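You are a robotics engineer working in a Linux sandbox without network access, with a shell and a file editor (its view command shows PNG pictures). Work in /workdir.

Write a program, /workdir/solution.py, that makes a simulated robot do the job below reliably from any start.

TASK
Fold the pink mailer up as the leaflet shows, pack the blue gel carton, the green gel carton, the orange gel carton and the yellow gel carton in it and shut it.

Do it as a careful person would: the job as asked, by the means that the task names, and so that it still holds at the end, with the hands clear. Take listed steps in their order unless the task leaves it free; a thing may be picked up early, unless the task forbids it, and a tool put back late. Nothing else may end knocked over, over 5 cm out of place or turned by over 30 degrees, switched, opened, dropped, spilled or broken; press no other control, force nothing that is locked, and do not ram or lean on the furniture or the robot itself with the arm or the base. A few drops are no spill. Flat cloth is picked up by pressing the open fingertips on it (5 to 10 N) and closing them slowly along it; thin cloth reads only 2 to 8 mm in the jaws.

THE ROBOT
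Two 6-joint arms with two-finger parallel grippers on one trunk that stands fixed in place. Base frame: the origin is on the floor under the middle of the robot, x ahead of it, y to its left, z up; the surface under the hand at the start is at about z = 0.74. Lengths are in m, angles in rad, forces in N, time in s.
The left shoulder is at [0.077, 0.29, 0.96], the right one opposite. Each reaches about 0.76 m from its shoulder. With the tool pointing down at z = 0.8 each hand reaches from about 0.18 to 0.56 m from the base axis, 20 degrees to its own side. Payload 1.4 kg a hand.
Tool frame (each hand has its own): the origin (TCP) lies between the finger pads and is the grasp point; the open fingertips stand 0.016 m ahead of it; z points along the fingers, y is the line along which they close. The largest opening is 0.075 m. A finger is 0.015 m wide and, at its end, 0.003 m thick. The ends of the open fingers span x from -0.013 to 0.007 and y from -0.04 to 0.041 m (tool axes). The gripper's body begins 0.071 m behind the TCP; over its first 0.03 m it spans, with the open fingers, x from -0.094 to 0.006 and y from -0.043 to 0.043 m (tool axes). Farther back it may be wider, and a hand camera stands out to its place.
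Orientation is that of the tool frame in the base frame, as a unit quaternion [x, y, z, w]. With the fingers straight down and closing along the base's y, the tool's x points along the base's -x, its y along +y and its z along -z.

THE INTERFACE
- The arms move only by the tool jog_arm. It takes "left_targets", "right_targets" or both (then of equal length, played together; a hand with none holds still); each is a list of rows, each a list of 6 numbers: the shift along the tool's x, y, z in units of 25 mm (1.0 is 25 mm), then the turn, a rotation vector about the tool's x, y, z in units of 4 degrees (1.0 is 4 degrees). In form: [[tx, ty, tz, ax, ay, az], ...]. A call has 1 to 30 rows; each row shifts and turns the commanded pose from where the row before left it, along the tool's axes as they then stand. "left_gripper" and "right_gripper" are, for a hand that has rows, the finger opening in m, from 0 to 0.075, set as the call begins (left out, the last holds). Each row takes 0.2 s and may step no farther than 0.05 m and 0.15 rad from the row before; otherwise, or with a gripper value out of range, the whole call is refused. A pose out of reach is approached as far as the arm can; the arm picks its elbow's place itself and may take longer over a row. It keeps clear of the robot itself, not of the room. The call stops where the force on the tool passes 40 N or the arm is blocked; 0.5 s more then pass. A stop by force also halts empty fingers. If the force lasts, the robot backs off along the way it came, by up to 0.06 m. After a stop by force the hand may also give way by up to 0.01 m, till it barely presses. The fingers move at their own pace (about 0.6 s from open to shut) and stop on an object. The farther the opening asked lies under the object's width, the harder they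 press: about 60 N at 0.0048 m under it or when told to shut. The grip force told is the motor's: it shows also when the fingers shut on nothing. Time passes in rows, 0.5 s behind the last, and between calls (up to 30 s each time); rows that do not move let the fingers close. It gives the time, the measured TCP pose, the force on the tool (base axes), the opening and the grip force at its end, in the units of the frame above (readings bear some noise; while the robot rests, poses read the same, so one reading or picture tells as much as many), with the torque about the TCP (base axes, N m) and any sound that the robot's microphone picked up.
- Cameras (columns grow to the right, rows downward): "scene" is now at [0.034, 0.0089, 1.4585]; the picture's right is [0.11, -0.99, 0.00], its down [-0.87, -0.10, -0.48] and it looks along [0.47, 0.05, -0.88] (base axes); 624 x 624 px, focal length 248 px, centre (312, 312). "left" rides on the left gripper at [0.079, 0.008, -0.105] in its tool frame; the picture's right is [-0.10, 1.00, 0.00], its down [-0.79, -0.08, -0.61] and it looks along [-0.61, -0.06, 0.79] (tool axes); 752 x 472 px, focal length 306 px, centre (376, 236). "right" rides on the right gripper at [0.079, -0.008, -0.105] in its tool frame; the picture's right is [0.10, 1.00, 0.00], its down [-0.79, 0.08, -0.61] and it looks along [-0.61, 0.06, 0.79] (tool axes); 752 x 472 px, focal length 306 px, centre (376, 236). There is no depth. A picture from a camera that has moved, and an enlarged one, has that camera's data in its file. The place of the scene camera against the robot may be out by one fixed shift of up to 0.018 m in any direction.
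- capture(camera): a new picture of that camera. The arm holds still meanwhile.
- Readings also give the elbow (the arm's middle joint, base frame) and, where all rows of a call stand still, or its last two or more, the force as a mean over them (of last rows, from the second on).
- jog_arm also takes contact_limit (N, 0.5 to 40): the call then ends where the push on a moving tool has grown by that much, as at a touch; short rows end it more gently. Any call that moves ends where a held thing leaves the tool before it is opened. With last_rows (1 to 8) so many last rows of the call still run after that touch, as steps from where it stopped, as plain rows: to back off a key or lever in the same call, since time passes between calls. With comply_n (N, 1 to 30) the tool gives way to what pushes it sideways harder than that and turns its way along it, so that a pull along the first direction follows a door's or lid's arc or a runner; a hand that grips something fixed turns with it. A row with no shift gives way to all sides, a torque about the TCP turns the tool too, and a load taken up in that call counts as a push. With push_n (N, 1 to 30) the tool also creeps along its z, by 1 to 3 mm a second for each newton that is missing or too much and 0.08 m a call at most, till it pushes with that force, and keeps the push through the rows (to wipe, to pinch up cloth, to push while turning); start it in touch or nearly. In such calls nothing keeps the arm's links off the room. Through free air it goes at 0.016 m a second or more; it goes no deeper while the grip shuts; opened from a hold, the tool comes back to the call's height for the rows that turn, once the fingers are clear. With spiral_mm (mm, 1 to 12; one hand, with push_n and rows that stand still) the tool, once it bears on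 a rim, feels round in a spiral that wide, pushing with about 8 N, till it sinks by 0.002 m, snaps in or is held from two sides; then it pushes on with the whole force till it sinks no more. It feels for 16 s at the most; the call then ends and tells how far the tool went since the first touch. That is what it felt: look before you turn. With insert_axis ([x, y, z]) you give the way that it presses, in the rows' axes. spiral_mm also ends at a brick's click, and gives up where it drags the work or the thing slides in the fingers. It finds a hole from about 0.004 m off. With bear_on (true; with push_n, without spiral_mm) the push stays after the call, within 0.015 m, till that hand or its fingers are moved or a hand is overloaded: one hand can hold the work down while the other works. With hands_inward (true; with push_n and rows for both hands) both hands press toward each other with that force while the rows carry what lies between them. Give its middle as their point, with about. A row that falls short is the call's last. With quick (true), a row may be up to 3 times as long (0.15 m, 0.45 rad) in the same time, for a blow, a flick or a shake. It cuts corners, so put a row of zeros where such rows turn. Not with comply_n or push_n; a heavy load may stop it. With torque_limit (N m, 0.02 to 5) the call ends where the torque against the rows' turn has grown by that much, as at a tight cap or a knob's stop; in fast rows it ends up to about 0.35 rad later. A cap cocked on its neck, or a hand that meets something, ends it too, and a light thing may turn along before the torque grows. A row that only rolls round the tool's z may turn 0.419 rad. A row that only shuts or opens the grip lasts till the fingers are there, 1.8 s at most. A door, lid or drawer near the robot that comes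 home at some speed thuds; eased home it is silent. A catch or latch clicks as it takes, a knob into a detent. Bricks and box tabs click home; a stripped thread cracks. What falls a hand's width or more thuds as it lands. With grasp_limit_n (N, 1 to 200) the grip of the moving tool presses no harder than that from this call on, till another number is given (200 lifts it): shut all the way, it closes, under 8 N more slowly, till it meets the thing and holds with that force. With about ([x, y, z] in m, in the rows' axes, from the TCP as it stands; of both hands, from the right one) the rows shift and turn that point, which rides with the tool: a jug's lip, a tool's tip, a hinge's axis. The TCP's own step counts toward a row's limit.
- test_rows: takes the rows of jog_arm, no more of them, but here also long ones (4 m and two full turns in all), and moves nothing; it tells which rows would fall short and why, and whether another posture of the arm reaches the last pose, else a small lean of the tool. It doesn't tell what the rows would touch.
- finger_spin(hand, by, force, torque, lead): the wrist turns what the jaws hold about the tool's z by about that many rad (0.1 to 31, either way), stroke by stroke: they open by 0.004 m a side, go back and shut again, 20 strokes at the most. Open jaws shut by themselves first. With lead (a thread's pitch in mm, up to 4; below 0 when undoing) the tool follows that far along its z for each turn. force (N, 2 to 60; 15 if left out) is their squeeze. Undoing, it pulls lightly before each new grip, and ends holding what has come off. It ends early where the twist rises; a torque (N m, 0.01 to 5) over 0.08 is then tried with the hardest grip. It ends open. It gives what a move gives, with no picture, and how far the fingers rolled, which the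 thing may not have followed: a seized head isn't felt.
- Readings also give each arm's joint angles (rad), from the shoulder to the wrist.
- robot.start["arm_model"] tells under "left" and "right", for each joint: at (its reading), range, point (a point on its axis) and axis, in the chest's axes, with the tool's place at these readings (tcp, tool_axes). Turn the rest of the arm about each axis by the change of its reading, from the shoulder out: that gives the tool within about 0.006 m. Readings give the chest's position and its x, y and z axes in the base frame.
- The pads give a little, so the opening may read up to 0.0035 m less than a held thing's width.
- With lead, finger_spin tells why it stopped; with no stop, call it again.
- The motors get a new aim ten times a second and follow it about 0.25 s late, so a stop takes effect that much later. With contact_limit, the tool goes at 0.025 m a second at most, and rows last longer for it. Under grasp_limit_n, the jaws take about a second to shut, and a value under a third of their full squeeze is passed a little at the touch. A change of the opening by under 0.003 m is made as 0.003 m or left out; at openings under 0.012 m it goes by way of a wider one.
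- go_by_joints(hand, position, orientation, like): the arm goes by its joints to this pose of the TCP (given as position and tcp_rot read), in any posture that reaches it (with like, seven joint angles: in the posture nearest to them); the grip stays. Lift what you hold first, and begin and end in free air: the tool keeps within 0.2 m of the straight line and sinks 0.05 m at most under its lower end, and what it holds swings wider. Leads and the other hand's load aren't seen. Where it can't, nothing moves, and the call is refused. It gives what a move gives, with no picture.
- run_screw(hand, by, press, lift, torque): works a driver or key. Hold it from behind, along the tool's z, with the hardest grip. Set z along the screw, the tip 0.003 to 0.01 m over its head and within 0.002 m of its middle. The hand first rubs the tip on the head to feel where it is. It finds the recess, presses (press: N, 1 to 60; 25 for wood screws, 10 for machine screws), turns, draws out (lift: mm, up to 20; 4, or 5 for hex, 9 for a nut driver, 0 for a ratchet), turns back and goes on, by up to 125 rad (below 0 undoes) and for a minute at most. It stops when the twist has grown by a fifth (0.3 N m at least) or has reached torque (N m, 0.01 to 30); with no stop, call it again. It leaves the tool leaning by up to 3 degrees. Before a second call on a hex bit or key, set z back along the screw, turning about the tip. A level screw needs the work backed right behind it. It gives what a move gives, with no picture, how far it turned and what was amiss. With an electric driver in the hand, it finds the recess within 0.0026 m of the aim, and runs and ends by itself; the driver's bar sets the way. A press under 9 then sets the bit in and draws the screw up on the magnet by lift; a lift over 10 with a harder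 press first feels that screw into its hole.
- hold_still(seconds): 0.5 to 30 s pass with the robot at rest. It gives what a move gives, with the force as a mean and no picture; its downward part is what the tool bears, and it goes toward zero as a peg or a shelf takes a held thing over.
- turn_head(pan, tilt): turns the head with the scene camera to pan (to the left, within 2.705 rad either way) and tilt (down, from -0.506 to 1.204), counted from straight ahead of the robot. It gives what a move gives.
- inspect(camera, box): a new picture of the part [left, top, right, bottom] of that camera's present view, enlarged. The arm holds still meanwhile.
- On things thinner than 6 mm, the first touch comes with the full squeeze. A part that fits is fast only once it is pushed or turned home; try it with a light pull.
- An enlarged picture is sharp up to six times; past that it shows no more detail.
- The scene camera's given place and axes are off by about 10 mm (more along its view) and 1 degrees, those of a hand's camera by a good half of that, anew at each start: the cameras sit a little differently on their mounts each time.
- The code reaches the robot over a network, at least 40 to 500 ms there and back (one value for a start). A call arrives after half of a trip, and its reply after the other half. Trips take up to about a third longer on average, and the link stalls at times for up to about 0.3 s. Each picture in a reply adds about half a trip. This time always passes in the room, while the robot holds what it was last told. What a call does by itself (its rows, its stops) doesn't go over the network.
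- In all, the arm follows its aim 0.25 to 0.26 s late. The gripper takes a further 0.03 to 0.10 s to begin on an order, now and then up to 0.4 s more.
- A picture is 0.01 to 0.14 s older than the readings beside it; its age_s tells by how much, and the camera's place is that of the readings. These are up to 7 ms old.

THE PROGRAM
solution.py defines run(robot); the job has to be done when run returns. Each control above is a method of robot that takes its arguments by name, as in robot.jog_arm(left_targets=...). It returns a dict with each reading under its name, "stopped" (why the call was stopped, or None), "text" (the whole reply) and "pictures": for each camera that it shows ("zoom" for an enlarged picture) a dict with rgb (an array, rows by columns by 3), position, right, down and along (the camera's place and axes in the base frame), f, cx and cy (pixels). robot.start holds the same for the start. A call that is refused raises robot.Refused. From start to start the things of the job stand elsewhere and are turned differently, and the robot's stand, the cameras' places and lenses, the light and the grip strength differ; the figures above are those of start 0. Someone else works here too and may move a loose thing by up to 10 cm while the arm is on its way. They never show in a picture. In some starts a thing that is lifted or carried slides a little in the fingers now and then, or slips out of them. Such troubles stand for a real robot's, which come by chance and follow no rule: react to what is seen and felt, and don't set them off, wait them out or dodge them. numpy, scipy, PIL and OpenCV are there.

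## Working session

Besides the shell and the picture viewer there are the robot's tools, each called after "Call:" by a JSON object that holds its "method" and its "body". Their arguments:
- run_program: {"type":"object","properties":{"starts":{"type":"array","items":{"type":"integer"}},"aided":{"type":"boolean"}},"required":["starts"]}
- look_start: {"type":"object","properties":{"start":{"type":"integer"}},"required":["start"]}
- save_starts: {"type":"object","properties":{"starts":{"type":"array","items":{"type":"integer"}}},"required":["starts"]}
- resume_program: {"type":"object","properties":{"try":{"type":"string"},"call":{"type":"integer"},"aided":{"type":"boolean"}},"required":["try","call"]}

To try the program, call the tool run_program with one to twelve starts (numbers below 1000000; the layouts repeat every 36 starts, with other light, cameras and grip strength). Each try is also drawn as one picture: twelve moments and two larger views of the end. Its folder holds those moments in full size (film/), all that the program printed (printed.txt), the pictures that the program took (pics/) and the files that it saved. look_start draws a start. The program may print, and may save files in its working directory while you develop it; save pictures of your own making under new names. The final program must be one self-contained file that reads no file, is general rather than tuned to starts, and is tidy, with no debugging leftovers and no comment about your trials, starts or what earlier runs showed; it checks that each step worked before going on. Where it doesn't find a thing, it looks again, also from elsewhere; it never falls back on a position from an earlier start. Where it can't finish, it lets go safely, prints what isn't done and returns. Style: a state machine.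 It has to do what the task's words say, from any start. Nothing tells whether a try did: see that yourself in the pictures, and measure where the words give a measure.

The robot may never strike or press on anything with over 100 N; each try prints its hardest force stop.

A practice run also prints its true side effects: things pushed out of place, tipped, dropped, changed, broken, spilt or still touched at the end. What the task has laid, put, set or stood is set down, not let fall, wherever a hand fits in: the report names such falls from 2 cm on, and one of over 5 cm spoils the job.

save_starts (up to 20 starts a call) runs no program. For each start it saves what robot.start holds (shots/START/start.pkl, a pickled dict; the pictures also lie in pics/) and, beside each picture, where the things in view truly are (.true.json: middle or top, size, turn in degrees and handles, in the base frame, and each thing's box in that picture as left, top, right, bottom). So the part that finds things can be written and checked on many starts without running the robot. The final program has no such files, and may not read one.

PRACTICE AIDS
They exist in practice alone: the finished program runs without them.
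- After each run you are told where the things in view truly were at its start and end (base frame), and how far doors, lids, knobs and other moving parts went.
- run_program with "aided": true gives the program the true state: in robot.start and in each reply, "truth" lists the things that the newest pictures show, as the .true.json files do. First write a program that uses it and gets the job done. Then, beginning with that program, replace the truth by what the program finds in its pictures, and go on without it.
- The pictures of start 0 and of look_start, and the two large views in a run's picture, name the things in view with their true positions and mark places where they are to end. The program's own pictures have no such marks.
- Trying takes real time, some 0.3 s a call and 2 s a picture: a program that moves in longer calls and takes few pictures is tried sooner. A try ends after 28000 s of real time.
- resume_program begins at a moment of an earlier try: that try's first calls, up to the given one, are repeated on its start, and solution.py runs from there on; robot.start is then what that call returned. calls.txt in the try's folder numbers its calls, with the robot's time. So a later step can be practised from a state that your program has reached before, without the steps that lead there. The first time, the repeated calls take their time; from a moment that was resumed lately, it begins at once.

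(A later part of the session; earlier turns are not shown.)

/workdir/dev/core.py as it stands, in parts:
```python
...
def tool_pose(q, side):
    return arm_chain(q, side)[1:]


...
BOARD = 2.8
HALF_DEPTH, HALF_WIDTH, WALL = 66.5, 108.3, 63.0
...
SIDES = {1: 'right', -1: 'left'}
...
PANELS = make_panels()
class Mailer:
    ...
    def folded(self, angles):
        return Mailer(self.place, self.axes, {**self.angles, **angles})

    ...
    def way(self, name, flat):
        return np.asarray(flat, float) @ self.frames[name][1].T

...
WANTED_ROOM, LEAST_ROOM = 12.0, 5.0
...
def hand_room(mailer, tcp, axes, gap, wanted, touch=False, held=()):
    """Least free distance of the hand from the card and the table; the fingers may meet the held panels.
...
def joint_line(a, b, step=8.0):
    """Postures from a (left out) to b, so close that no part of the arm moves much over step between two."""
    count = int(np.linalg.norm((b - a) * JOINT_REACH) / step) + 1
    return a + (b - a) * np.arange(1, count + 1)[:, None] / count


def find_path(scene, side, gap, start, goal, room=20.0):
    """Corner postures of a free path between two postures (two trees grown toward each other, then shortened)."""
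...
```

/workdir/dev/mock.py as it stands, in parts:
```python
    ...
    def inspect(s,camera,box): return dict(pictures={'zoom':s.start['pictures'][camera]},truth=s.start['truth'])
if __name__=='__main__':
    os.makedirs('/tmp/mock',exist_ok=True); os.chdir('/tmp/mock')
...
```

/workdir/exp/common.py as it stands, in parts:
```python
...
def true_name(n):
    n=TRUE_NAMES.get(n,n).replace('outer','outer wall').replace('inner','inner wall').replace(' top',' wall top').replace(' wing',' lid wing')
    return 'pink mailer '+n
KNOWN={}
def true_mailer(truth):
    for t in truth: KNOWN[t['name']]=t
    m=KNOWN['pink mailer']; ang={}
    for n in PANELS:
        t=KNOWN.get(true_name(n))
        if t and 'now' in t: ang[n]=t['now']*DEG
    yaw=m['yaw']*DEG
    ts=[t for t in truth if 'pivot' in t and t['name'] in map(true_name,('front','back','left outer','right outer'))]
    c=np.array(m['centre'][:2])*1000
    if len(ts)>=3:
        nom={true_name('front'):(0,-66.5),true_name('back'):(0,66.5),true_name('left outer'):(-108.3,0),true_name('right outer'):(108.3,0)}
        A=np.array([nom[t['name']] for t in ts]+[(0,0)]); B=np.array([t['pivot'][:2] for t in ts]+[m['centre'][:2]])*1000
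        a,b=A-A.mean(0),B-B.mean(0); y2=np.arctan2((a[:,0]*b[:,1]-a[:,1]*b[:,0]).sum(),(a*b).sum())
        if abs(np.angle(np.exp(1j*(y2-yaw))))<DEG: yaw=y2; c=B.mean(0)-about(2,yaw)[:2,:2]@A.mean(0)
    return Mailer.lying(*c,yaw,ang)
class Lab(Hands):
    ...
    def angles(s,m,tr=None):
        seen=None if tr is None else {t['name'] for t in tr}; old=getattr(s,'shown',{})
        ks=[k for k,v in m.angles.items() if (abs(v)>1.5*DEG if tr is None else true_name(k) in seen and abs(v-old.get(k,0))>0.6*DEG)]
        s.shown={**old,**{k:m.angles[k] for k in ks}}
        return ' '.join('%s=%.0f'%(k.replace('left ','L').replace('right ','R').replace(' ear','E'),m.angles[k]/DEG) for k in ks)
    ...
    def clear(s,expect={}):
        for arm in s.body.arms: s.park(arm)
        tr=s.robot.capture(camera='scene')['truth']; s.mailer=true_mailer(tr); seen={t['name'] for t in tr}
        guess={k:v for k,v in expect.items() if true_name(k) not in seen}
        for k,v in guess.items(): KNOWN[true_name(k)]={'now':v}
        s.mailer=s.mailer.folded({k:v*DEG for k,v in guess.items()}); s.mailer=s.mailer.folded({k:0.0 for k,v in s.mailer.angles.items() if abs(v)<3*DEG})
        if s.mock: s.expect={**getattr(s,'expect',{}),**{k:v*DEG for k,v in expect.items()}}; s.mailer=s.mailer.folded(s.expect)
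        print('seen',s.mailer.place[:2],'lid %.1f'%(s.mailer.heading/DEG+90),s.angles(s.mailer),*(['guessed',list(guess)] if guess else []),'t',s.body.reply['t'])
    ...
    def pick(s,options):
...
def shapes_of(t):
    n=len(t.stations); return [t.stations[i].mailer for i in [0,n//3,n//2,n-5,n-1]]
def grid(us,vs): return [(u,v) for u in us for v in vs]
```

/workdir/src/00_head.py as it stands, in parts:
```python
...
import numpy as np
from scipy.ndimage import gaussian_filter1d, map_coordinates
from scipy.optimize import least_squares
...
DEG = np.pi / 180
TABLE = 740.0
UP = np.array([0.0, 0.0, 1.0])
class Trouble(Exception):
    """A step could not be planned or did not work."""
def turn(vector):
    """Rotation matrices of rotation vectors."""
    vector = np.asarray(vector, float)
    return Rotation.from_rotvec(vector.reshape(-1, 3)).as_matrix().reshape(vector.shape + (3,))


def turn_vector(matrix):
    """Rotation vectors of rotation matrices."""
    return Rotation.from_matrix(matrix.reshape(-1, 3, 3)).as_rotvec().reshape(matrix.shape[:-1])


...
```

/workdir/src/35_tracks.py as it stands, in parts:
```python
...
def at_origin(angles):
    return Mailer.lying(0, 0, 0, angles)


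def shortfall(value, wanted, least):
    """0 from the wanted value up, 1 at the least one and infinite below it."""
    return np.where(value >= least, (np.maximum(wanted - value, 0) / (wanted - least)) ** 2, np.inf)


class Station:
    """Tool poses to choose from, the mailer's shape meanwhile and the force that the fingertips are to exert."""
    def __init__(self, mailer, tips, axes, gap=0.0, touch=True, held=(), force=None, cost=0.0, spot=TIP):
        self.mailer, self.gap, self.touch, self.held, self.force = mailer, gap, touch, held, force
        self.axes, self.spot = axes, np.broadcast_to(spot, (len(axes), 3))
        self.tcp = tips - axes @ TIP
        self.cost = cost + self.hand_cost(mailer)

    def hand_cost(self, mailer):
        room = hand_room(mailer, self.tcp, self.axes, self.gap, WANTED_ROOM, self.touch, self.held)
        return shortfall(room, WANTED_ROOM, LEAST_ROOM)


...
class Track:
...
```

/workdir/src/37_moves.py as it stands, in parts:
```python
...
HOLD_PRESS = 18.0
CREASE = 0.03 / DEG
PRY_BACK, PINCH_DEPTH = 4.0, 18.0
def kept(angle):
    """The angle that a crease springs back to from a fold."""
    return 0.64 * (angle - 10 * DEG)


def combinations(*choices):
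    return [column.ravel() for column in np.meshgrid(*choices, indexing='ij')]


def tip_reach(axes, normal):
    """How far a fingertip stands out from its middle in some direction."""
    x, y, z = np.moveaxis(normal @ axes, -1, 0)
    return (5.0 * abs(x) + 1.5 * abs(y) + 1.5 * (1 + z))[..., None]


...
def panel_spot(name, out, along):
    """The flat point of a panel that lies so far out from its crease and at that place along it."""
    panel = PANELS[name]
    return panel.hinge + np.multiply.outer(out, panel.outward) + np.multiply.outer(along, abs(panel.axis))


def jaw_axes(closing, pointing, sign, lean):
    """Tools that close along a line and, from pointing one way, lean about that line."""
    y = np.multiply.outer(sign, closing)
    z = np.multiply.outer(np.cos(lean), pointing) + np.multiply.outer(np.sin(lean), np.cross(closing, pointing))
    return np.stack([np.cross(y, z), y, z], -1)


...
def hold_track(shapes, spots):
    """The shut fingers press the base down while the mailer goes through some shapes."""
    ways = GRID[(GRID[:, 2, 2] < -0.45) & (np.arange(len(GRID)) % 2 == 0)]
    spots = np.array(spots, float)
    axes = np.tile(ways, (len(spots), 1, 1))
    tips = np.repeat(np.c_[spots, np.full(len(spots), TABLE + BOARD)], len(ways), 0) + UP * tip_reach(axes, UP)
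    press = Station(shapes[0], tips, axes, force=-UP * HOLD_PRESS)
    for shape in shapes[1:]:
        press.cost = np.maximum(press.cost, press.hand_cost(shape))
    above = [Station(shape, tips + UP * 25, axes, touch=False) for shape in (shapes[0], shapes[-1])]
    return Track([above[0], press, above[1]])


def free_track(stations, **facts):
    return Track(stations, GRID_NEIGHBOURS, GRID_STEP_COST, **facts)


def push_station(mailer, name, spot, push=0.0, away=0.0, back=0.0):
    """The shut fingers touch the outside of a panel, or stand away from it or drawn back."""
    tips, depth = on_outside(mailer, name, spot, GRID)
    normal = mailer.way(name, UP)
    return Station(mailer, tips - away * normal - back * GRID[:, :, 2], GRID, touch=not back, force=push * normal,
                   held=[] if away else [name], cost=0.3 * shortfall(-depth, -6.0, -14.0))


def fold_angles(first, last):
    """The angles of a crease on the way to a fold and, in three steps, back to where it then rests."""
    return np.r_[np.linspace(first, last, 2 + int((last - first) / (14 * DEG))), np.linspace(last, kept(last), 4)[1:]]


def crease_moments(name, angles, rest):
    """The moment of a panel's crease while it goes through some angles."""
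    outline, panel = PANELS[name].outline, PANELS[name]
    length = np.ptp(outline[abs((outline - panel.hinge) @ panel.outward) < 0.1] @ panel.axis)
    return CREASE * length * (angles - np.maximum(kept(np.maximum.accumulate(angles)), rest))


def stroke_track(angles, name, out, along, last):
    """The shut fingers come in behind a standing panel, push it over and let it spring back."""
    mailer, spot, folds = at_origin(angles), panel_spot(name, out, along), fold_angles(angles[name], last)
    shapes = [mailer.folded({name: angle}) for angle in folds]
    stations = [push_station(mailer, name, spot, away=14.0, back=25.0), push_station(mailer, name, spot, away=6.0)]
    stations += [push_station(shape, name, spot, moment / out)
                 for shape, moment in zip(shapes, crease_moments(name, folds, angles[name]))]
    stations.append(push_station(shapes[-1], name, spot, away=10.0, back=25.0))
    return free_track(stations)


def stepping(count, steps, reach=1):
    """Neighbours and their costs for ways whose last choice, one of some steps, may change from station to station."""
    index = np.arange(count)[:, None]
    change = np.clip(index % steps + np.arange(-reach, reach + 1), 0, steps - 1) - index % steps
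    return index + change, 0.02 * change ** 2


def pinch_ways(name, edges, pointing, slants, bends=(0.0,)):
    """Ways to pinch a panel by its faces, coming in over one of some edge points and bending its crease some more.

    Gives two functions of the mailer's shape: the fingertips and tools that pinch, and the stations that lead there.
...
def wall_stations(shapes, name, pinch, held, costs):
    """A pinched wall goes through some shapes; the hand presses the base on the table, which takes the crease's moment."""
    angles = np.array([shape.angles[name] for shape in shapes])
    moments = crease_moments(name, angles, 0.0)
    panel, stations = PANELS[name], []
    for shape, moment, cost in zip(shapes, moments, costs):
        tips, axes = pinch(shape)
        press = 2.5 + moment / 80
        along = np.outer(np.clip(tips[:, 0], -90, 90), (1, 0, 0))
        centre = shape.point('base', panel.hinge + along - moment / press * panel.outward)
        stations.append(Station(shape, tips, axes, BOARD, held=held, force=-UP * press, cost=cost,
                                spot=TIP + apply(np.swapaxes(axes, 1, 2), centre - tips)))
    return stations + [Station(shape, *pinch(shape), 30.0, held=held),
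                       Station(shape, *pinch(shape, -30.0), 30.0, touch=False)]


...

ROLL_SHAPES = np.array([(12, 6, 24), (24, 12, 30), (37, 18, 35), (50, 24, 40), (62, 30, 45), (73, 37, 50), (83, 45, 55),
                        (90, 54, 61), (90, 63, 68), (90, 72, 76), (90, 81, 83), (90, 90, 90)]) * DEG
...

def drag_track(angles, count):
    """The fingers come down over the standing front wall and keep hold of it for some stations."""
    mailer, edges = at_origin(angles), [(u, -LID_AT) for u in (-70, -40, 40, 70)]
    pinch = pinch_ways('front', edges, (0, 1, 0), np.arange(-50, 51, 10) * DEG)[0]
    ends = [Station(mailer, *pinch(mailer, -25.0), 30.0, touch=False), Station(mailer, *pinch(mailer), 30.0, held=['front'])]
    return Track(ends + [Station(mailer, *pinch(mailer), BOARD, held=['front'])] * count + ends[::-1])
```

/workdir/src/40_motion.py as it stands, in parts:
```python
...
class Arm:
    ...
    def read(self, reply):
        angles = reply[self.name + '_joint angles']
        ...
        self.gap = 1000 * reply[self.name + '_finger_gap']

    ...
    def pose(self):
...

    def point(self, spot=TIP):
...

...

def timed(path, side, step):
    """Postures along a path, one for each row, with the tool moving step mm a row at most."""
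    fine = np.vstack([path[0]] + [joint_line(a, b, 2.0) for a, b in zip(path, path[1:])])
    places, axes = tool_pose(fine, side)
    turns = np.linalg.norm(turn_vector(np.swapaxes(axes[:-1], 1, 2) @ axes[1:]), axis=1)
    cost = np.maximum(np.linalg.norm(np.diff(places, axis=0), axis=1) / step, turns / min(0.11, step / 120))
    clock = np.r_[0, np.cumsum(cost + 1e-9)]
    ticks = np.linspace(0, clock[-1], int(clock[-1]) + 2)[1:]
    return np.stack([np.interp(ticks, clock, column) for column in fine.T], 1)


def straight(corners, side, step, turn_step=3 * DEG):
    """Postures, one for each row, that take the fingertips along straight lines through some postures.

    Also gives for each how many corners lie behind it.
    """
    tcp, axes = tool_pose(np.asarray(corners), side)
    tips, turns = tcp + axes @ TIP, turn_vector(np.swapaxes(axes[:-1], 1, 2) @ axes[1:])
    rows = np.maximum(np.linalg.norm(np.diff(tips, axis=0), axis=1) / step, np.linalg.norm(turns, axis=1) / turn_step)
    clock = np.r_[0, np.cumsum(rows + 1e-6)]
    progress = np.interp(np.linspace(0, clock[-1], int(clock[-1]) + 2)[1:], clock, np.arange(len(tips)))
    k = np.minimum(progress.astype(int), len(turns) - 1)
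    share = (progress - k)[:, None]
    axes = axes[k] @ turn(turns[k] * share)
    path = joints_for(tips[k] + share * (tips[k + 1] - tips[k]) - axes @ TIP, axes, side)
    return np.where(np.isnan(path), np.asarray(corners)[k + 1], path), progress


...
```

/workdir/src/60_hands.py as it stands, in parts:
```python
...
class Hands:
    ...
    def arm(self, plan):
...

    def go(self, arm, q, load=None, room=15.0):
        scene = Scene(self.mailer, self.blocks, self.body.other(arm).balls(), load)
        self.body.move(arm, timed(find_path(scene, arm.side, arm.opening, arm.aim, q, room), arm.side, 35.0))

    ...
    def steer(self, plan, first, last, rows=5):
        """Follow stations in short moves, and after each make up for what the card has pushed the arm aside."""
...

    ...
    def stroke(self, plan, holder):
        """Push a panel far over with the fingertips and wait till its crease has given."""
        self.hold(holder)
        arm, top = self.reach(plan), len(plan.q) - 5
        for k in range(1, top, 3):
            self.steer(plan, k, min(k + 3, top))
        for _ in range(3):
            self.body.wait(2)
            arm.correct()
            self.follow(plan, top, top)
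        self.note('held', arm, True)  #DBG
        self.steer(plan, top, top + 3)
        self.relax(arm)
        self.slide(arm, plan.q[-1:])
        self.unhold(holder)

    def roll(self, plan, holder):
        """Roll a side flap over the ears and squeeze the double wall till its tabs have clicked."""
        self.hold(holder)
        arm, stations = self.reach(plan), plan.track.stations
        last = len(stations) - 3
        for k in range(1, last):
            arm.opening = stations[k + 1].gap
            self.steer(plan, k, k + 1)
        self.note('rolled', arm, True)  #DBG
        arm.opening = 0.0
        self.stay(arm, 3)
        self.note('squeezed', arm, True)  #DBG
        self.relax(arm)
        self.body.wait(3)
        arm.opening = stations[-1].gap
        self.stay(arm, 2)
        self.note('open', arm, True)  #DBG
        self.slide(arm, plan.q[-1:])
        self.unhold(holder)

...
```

```bash
cd /workdir
python3 - <<'E'
p='src/37_moves.py'; s=open(p).read()
s=s.replace("CREASE = 0.03 / DEG","CREASE = 1.3")
a=s.index("def crease_moments"); b=s.index("def stepping")
s=s[:a]+'''def crease_moments(name, angles, rest):
    """The moment of a panel's crease while it goes through some angles; it grows no further once the crease gives."""
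    outline, panel = PANELS[name].outline, PANELS[name]
    length = np.ptp(outline[abs((outline - panel.hinge) @ panel.outward) < 0.1] @ panel.axis)
    most = np.maximum(np.maximum.accumulate(angles), rest / 0.64 + 10 * DEG)
    return CREASE * length * (angles - kept(most)) / (most - kept(most))


def ear_track(angles, name, last):
    """The shut fingers come in behind an ear, push it over and let it spring back.

    They slide down the ear as it turns inward, which keeps its wall from being pushed over.
    """
    mailer, wall, folds = at_origin(angles), PANELS[name].parent, fold_angles(angles[name], last)
    heights = np.interp(np.maximum.accumulate(folds), [70 * DEG, 130 * DEG], [34.0, 20.0])
    spots = panel_spot(name, np.full(len(folds), 52.0), PANELS[wall].outward[1] * (HALF_DEPTH + heights))
    shapes = [mailer.folded({name: angle}) for angle in folds]
    stations = [push_station(mailer, name, spots[0], away=16.0, back=25.0), push_station(mailer, name, spots[0], away=8.0)]
    stations += [push_station(shape, name, spot, moment / 52)
                 for shape, spot, moment in zip(shapes, spots, crease_moments(name, folds, angles[name]))]
    stations.append(push_station(shapes[-1], name, spots[-1], away=10.0, back=25.0))
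    if wall == 'back':
        for station in stations:
            station.allow_for([station.mailer.folded({wall: angles[wall] + sway * DEG}) for sway in (-8, 8)], [name, wall])
    return free_track(stations)


'''+s[b:]
s=s.replace("""    for shape in shapes[1:]:
        press.cost = np.maximum(press.cost, press.hand_cost(shape))
""","""    press.allow_for(shapes[1:])
""")
s=s.replace("press = 2.5 + moment / 80","press = 3 + moment / 80")
a=s.index("ROLL_SHAPES"); b=s.index("def drag_track")
s=s[:a]+'''# Angles of the outer wall, its top and the inner wall; how far out on the last the finger lies; the tool's tilt.
ROLL = np.array([(8, 5, 29, 53, 52), (22, 8, 32, 51, 52), (43, 8, 32, 49, 50), (63, 8, 32, 48, 47), (80, 9, 34, 48, 43),
                 (86, 18, 39, 48, 38), (87, 32, 40, 48, 32), (87, 46, 42, 47, 27), (87, 60, 48, 44, 21),
                 (88, 72, 56, 41, 14), (89, 82, 66, 38, 7), (90, 88, 78, 36, 2), (90, 90, 90, 36, 0)], float)


def roll_track(angles, side, steepness):
    """One finger lifts the side flap and rolls it over; the other comes to lie outside the outer wall."""
    names = outer, top, inner = [f'{SIDES[side]} {part}' for part in ('outer', 'top', 'inner')]
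    mailer, panel = at_origin(angles), PANELS[inner]
    held = names + [f'{SIDES[side]} {wall} ear' for wall in ('front', 'back')]
    sign, lean, along = combinations([1, -1], np.arange(-40, 41, 8) * DEG, [-30.0, -20.0, -10.0, 0.0, 10.0])
    upright = jaw_axes(panel.outward, -UP, sign, lean)
    axes, edge = turn(-steepness * ROLL[0, 4] * DEG * panel.axis) @ upright, 61 * np.cos(angles[inner])
    stations = []
    for out, height in ((edge + 26, 24), (edge + 14, 4), (edge - 8, 2.5)):
        tips = panel_spot(inner, out, along) + UP * (TABLE + height + tip_reach(axes, UP))
        stations.append(Station(mailer, tips, axes, touch=height < 20, held=names if out < edge else [], cost=lean ** 2))
    for *folds, out, tilt in ROLL:
        shape, total = mailer.folded(dict(zip(names, np.array(folds) * DEG))), sum(folds)
        tilted = turn(-tilt * DEG * np.interp(total, [100, 170], [steepness, 1]) * panel.axis)
        axes, across, normal = tilted @ upright, tilted @ panel.outward, shape.way(inner, UP)
        tips = shape.point(inner, panel_spot(inner, out, along) - UP * BOARD / 2) - normal * tip_reach(axes, normal)
        gap, outside = 0.0, -shape.way(outer, UP)
        if total > 135:
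            off = BOARD / 2 + np.interp(total, [170, 240], [3, 0])
            gap = min((off - (tips.mean(0) - shape.point(outer, PANELS[outer].hinge)) @ outside) / (across @ outside), 72)
        push = CREASE * 125 / out * np.interp(total, [20, 60, 120, 150, 240, 270], [0, 0.45, 0.55, 1, 1, 0])
        stations.append(Station(shape, tips + across * gap / 2, axes, gap, held=held, force=normal * push))
    middle = tips + across * gap / 2
    stations += [Station(shape, middle + UP * up, axes, 30.0, touch=up == 0, held=held) for up in (0, 60)]
    return Track(stations)


'''+s[b:]
open(p,'w').write(s)

p='src/35_tracks.py'; s=open(p).read()
s=s.replace('''        self.cost = cost + self.hand_cost(mailer)

    def hand_cost(self, mailer):
        room = hand_room(mailer, self.tcp, self.axes, self.gap, WANTED_ROOM, self.touch, self.held)
        return shortfall(room, WANTED_ROOM, LEAST_ROOM)
''','''        self.cost = cost + np.zeros(len(axes))
        self.allow_for([mailer], held)

    def allow_for(self, shapes, held=()):
        """Add what it costs that the hand comes near the card in any of some shapes."""
        ways = np.flatnonzero(np.isfinite(self.cost))
        room = [hand_room(shape, self.tcp[ways], self.axes[ways], self.gap, WANTED_ROOM, self.touch, held) for shape in shapes]
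        self.cost[ways] += shortfall(np.min(room, axis=0), WANTED_ROOM, LEAST_ROOM)
''')
s=s.replace("        self.mailer, self.gap, self.touch, self.held, self.force = mailer, gap, touch, held, force\n","        self.mailer, self.gap, self.touch, self.force = mailer, gap, touch, force\n")
open(p,'w').write(s)

p='src/40_motion.py'; s=open(p).read()
a=s.index("def timed"); b=s.index("def straight")
s=s[:a]+'''def timed(path, scene, side, gap):
    """Postures along a path, one for each row; the rows are the shorter, the nearer the arm is to something."""
    fine = np.vstack([path[0]] + [joint_line(a, b, 5.0) for a, b in zip(path, path[1:])])
    step = np.clip(0.5 * minimum_filter1d(scene.room(fine[1:], side, gap, 80.0), 15), 9.0, 40.0)
    places, axes = tool_pose(fine, side)
    turns = np.linalg.norm(turn_vector(np.swapaxes(axes[:-1], 1, 2) @ axes[1:]), axis=1)
    cost = np.maximum(np.linalg.norm(np.diff(places, axis=0), axis=1) / step, turns / np.minimum(0.11, step / 150))
    clock = np.r_[0, np.cumsum(cost + 1e-9)]
    ticks = np.linspace(0, clock[-1], int(clock[-1]) + 2)[1:]
    return np.stack([np.interp(ticks, clock, column) for column in fine.T], 1)


'''+s[b:]
open(p,'w').write(s)
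p='src/00_head.py'; s=open(p).read()
s=s.replace("gaussian_filter1d, map_coordinates","gaussian_filter1d, map_coordinates, minimum_filter1d")
open(p,'w').write(s)
p='src/60_hands.py'; s=open(p).read()
s=s.replace("load=None, room=15.0","load=None, room=32.0").replace("timed(find_path(scene, arm.side, arm.opening, arm.aim, q, room), arm.side, 35.0)","timed(find_path(scene, arm.side, arm.opening, arm.aim, q, room), scene, arm.side, arm.opening)")
s=s.replace("""            self.steer(plan, k, k + 1)
""","""            self.steer(plan, k, k + 1)
            if np.linalg.norm(arm.pose[0] - tool_pose(arm.aim, arm.side)[0]) > 18:
                raise Trouble('the side wall is stuck')
""")
open(p,'w').write(s)

p='exp/common.py'; s=open(p).read()
s=s.replace("    yaw=m['yaw']*DEG\n","""    for w,kids in(('front',['left front ear','right front ear']),('back',['left back ear','right back ear'])):
        v=[np.arcsin(min(1,abs(t['axis'][2]))) if abs(t['axis'][2])<.7 else np.arccos(np.hypot(*t['axis'][:2])) for t in truth if t['name'] in map(true_name,kids) and 'axis' in t]
        if v and true_name(w) not in [t['name'] for t in truth] and ang.get(w,0)<88*DEG: ang[w]=np.mean(v); KNOWN[true_name(w)]={'now':ang[w]/DEG}; truth.append({'name':true_name(w),'now':ang[w]/DEG})
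    yaw=m['yaw']*DEG
""")
open(p,'w').write(s)
E
cat > exp/a.py <<'E'
def steps(lab):
    A=lambda:lab.mailer.angles
    lab.clear({'front':81,'back':74,'right inner':19,'left inner':19})
    for wall,v in(('back',1),('front',-1)):
      for sd,nm in SIDES.items():
        n=f'{nm} {wall} ear'
        t=ear_track(A(),n,128*DEG)
        h=hold_track(shapes_of(t),grid([-70,-35,0,35,70],[-30,0,30]))
        lab.stroke(*lab.pick([(t,h)])); lab.clear({n:75})
    for sd,nm in SIDES.items():
        n=nm+' inner'
        opts=[]
        for e in(1,0.8):
            t=roll_track(A(),sd,e); opts.append((t,hold_track(shapes_of(t),grid([-sd*80,-sd*50,-sd*20],[-30,0,30]))))
        lab.roll(*lab.pick(opts)); lab.clear({n:90,nm+' top':90,nm+' outer':90})
E
sed -i 's/        self.follow(plan, top, top)/        self.stay(arm, 1, *[part[-1] for part in self.pushes(plan, top, top)[1:]])/' src/60_hands.py
python3 build.py exp/common.py exp/a.py && sed -i 's/^if __name__/if len(sys.argv)>2 and sys.argv[-1][0]=="@":\n    POSE=[float(x) for x in sys.argv.pop()[1:].split(",")]; _i=Mock.__init__\n    def _init(s,n):\n        _i(s,n); s.start["truth"]=[t for t in s.start["truth"] if "pivot" not in t]\n        for t in s.start["truth"]:\n            if t["name"]=="pink mailer": t["centre"]=[POSE[0]\/1000,POSE[1]\/1000,.741]; t["yaw"]=POSE[2]-90\n    Mock.__init__=_init\nif __name__/' dev/mock.py && python3 dev/mock.py 7 @380,0,0 | grep -v "^ "; grep -n "44[34]" runs/032_start7/calls.txt
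```

```text
seen [380.   0.] lid 0.0  t 7.6000000000000005
seen [380.   0.] lid 0.0 front=81 back=74 Rinner=19 Linner=19 guessed ['front', 'back', 'right inner', 'left inner'] t 7.6000000000000005
plan right cost 0.02 tip [157.   84.7  30.2] z [-7.2 -1.7 -6.7] x [-5.1 -5.2  6.8]
plan left cost 0.00 tip [-70.  -30.    3.5] z [ 3.1 -2.7 -9.1] x [-9.5 -0.4 -3.1]
seen [380.   0.] lid 0.0 front=81 back=74 RbackE=75 Rinner=19 Linner=19 guessed ['right back ear'] t 72.89999999999999
plan left cost 0.02 tip [-157.    84.7   30.2] z [ 7.2 -1.7 -6.7] x [ 5.1 -5.2  6.8]
plan right cost 0.00 tip [ 70.  -30.    3.5] z [-3.1 -2.7 -9.1] x [ 9.5 -0.4 -3.1]
seen [380.   0.] lid 0.0 front=81 back=74 RbackE=75 Rinner=19 LbackE=75 Linner=19 guessed ['left back ear'] t 138.80000000000004
plan right cost 0.00 tip [157.  -78.7  32.5] z [-5.4  2.2 -8.1] x [-8.2 -3.6  4.5]
plan left cost 0.00 tip [-70.  -30.    3.5] z [ 3.1 -2.7 -9.1] x [-9.5 -0.4 -3.1]
seen [380.   0.] lid 0.0 front=81 back=74 RfrontE=75 RbackE=75 Rinner=19 LbackE=75 Linner=19 guessed ['right front ear'] t 201.8
plan left cost 0.00 tip [-157.   -78.7   32.5] z [ 5.4  2.2 -8.1] x [ 8.2 -3.6  4.5]
plan right cost 0.00 tip [ 70.  -30.    3.5] z [-3.1 -2.7 -9.1] x [ 9.5 -0.4 -3.1]
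seen [380.   0.] lid 0.0 front=81 back=74 RfrontE=75 RbackE=75 Rinner=19 LfrontE=75 LbackE=75 Linner=19 guessed ['left front ear'] t 264.2
plan right cost 0.00 tip [227.8 -30.    2.9] z [-7.9  0.  -6.2] x [ -0. -10.  -0.]
plan left cost 0.00 tip [-80.  -30.    3.5] z [ 3.1 -2.7 -9.1] x [-9.5 -0.4 -3.1]
seen [380.   0.] lid 0.0 front=81 back=74 RfrontE=75 RbackE=75 Router=90 Rtop=90 Rinner=90 LfrontE=75 LbackE=75 Linner=19 guessed ['right inner', 'right top', 'right outer'] t 339.4999999999999
plan left cost 0.00 tip [-227.8  -30.     2.9] z [ 7.9  0.  -6.2] x [  0. -10.  -0.]
plan right cost 0.00 tip [ 80.  -30.    1.4] z [ -0.   0. -10.] x [10. -0. -0.]
seen [380.   0.] lid 0.0 front=81 back=74 RfrontE=75 RbackE=75 Router=90 Rtop=90 Rinner=90 LfrontE=75 LbackE=75 Louter=90 Ltop=90 Linner=90 guessed ['left inner', 'left top', 'left outer'] t 420.5999999999998
start 7 sim 421 calls 206 cpu 13.1
176:176 443.9 s jog_arm
177:177 444.4 s capture
```

```bash
cd /workdir && ls . src exp dev runs | head -120 && wc -l src/*.py exp/*.py
```

```text
.:
build.py
dev
exp
geo.py
pics
runs
shots
solution.py
src
start0
tab.py
topdown.py

dev:
__pycache__
cal7.pkl
card0.py
core.py
f2.py
f3.py
feas.py
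fit0.py
fm.py
fmap.py
io0.py
lg.py
lib0.py
mock.py
mont.py
rollsim.py
t1.py
t2.py
t3.py
t4.py
t5.py
v1.py

exp:
a.py
cal1.py
common.py
pry.py
pry1.py
pry2.py

runs:
003_start2
004_start16
005_start3
006_start7
007_start7
008_start7
009_start7
010_start7
011_start7
012_start3
013_start3
014_start3
015_start3
016_start7
017_start0
017_start1
017_start10
017_start11
017_start2
017_start3
017_start4
017_start5
017_start6
017_start7
017_start8
017_start9
018_start7
019_start7
020_start7
021_start7
022_start7
023_start7
024_start7
025_start7
026_start7
027_start7
028_start7
029_start7
030_start7
031_start7
032_start7

src:
00_head.py
10_kin.py
20_card.py
30_world.py
35_tracks.py
37_moves.py
40_motion.py
60_hands.py
   56 src/00_head.py
   68 src/10_kin.py
   97 src/20_card.py
  196 src/30_world.py
  140 src/35_tracks.py
  242 src/37_moves.py
  179 src/40_motion.py
  180 src/60_hands.py
   15 exp/a.py
   30 exp/cal1.py
   77 exp/common.py
   65 exp/pry.py
   43 exp/pry1.py
    9 exp/pry2.py
 1397 total
```

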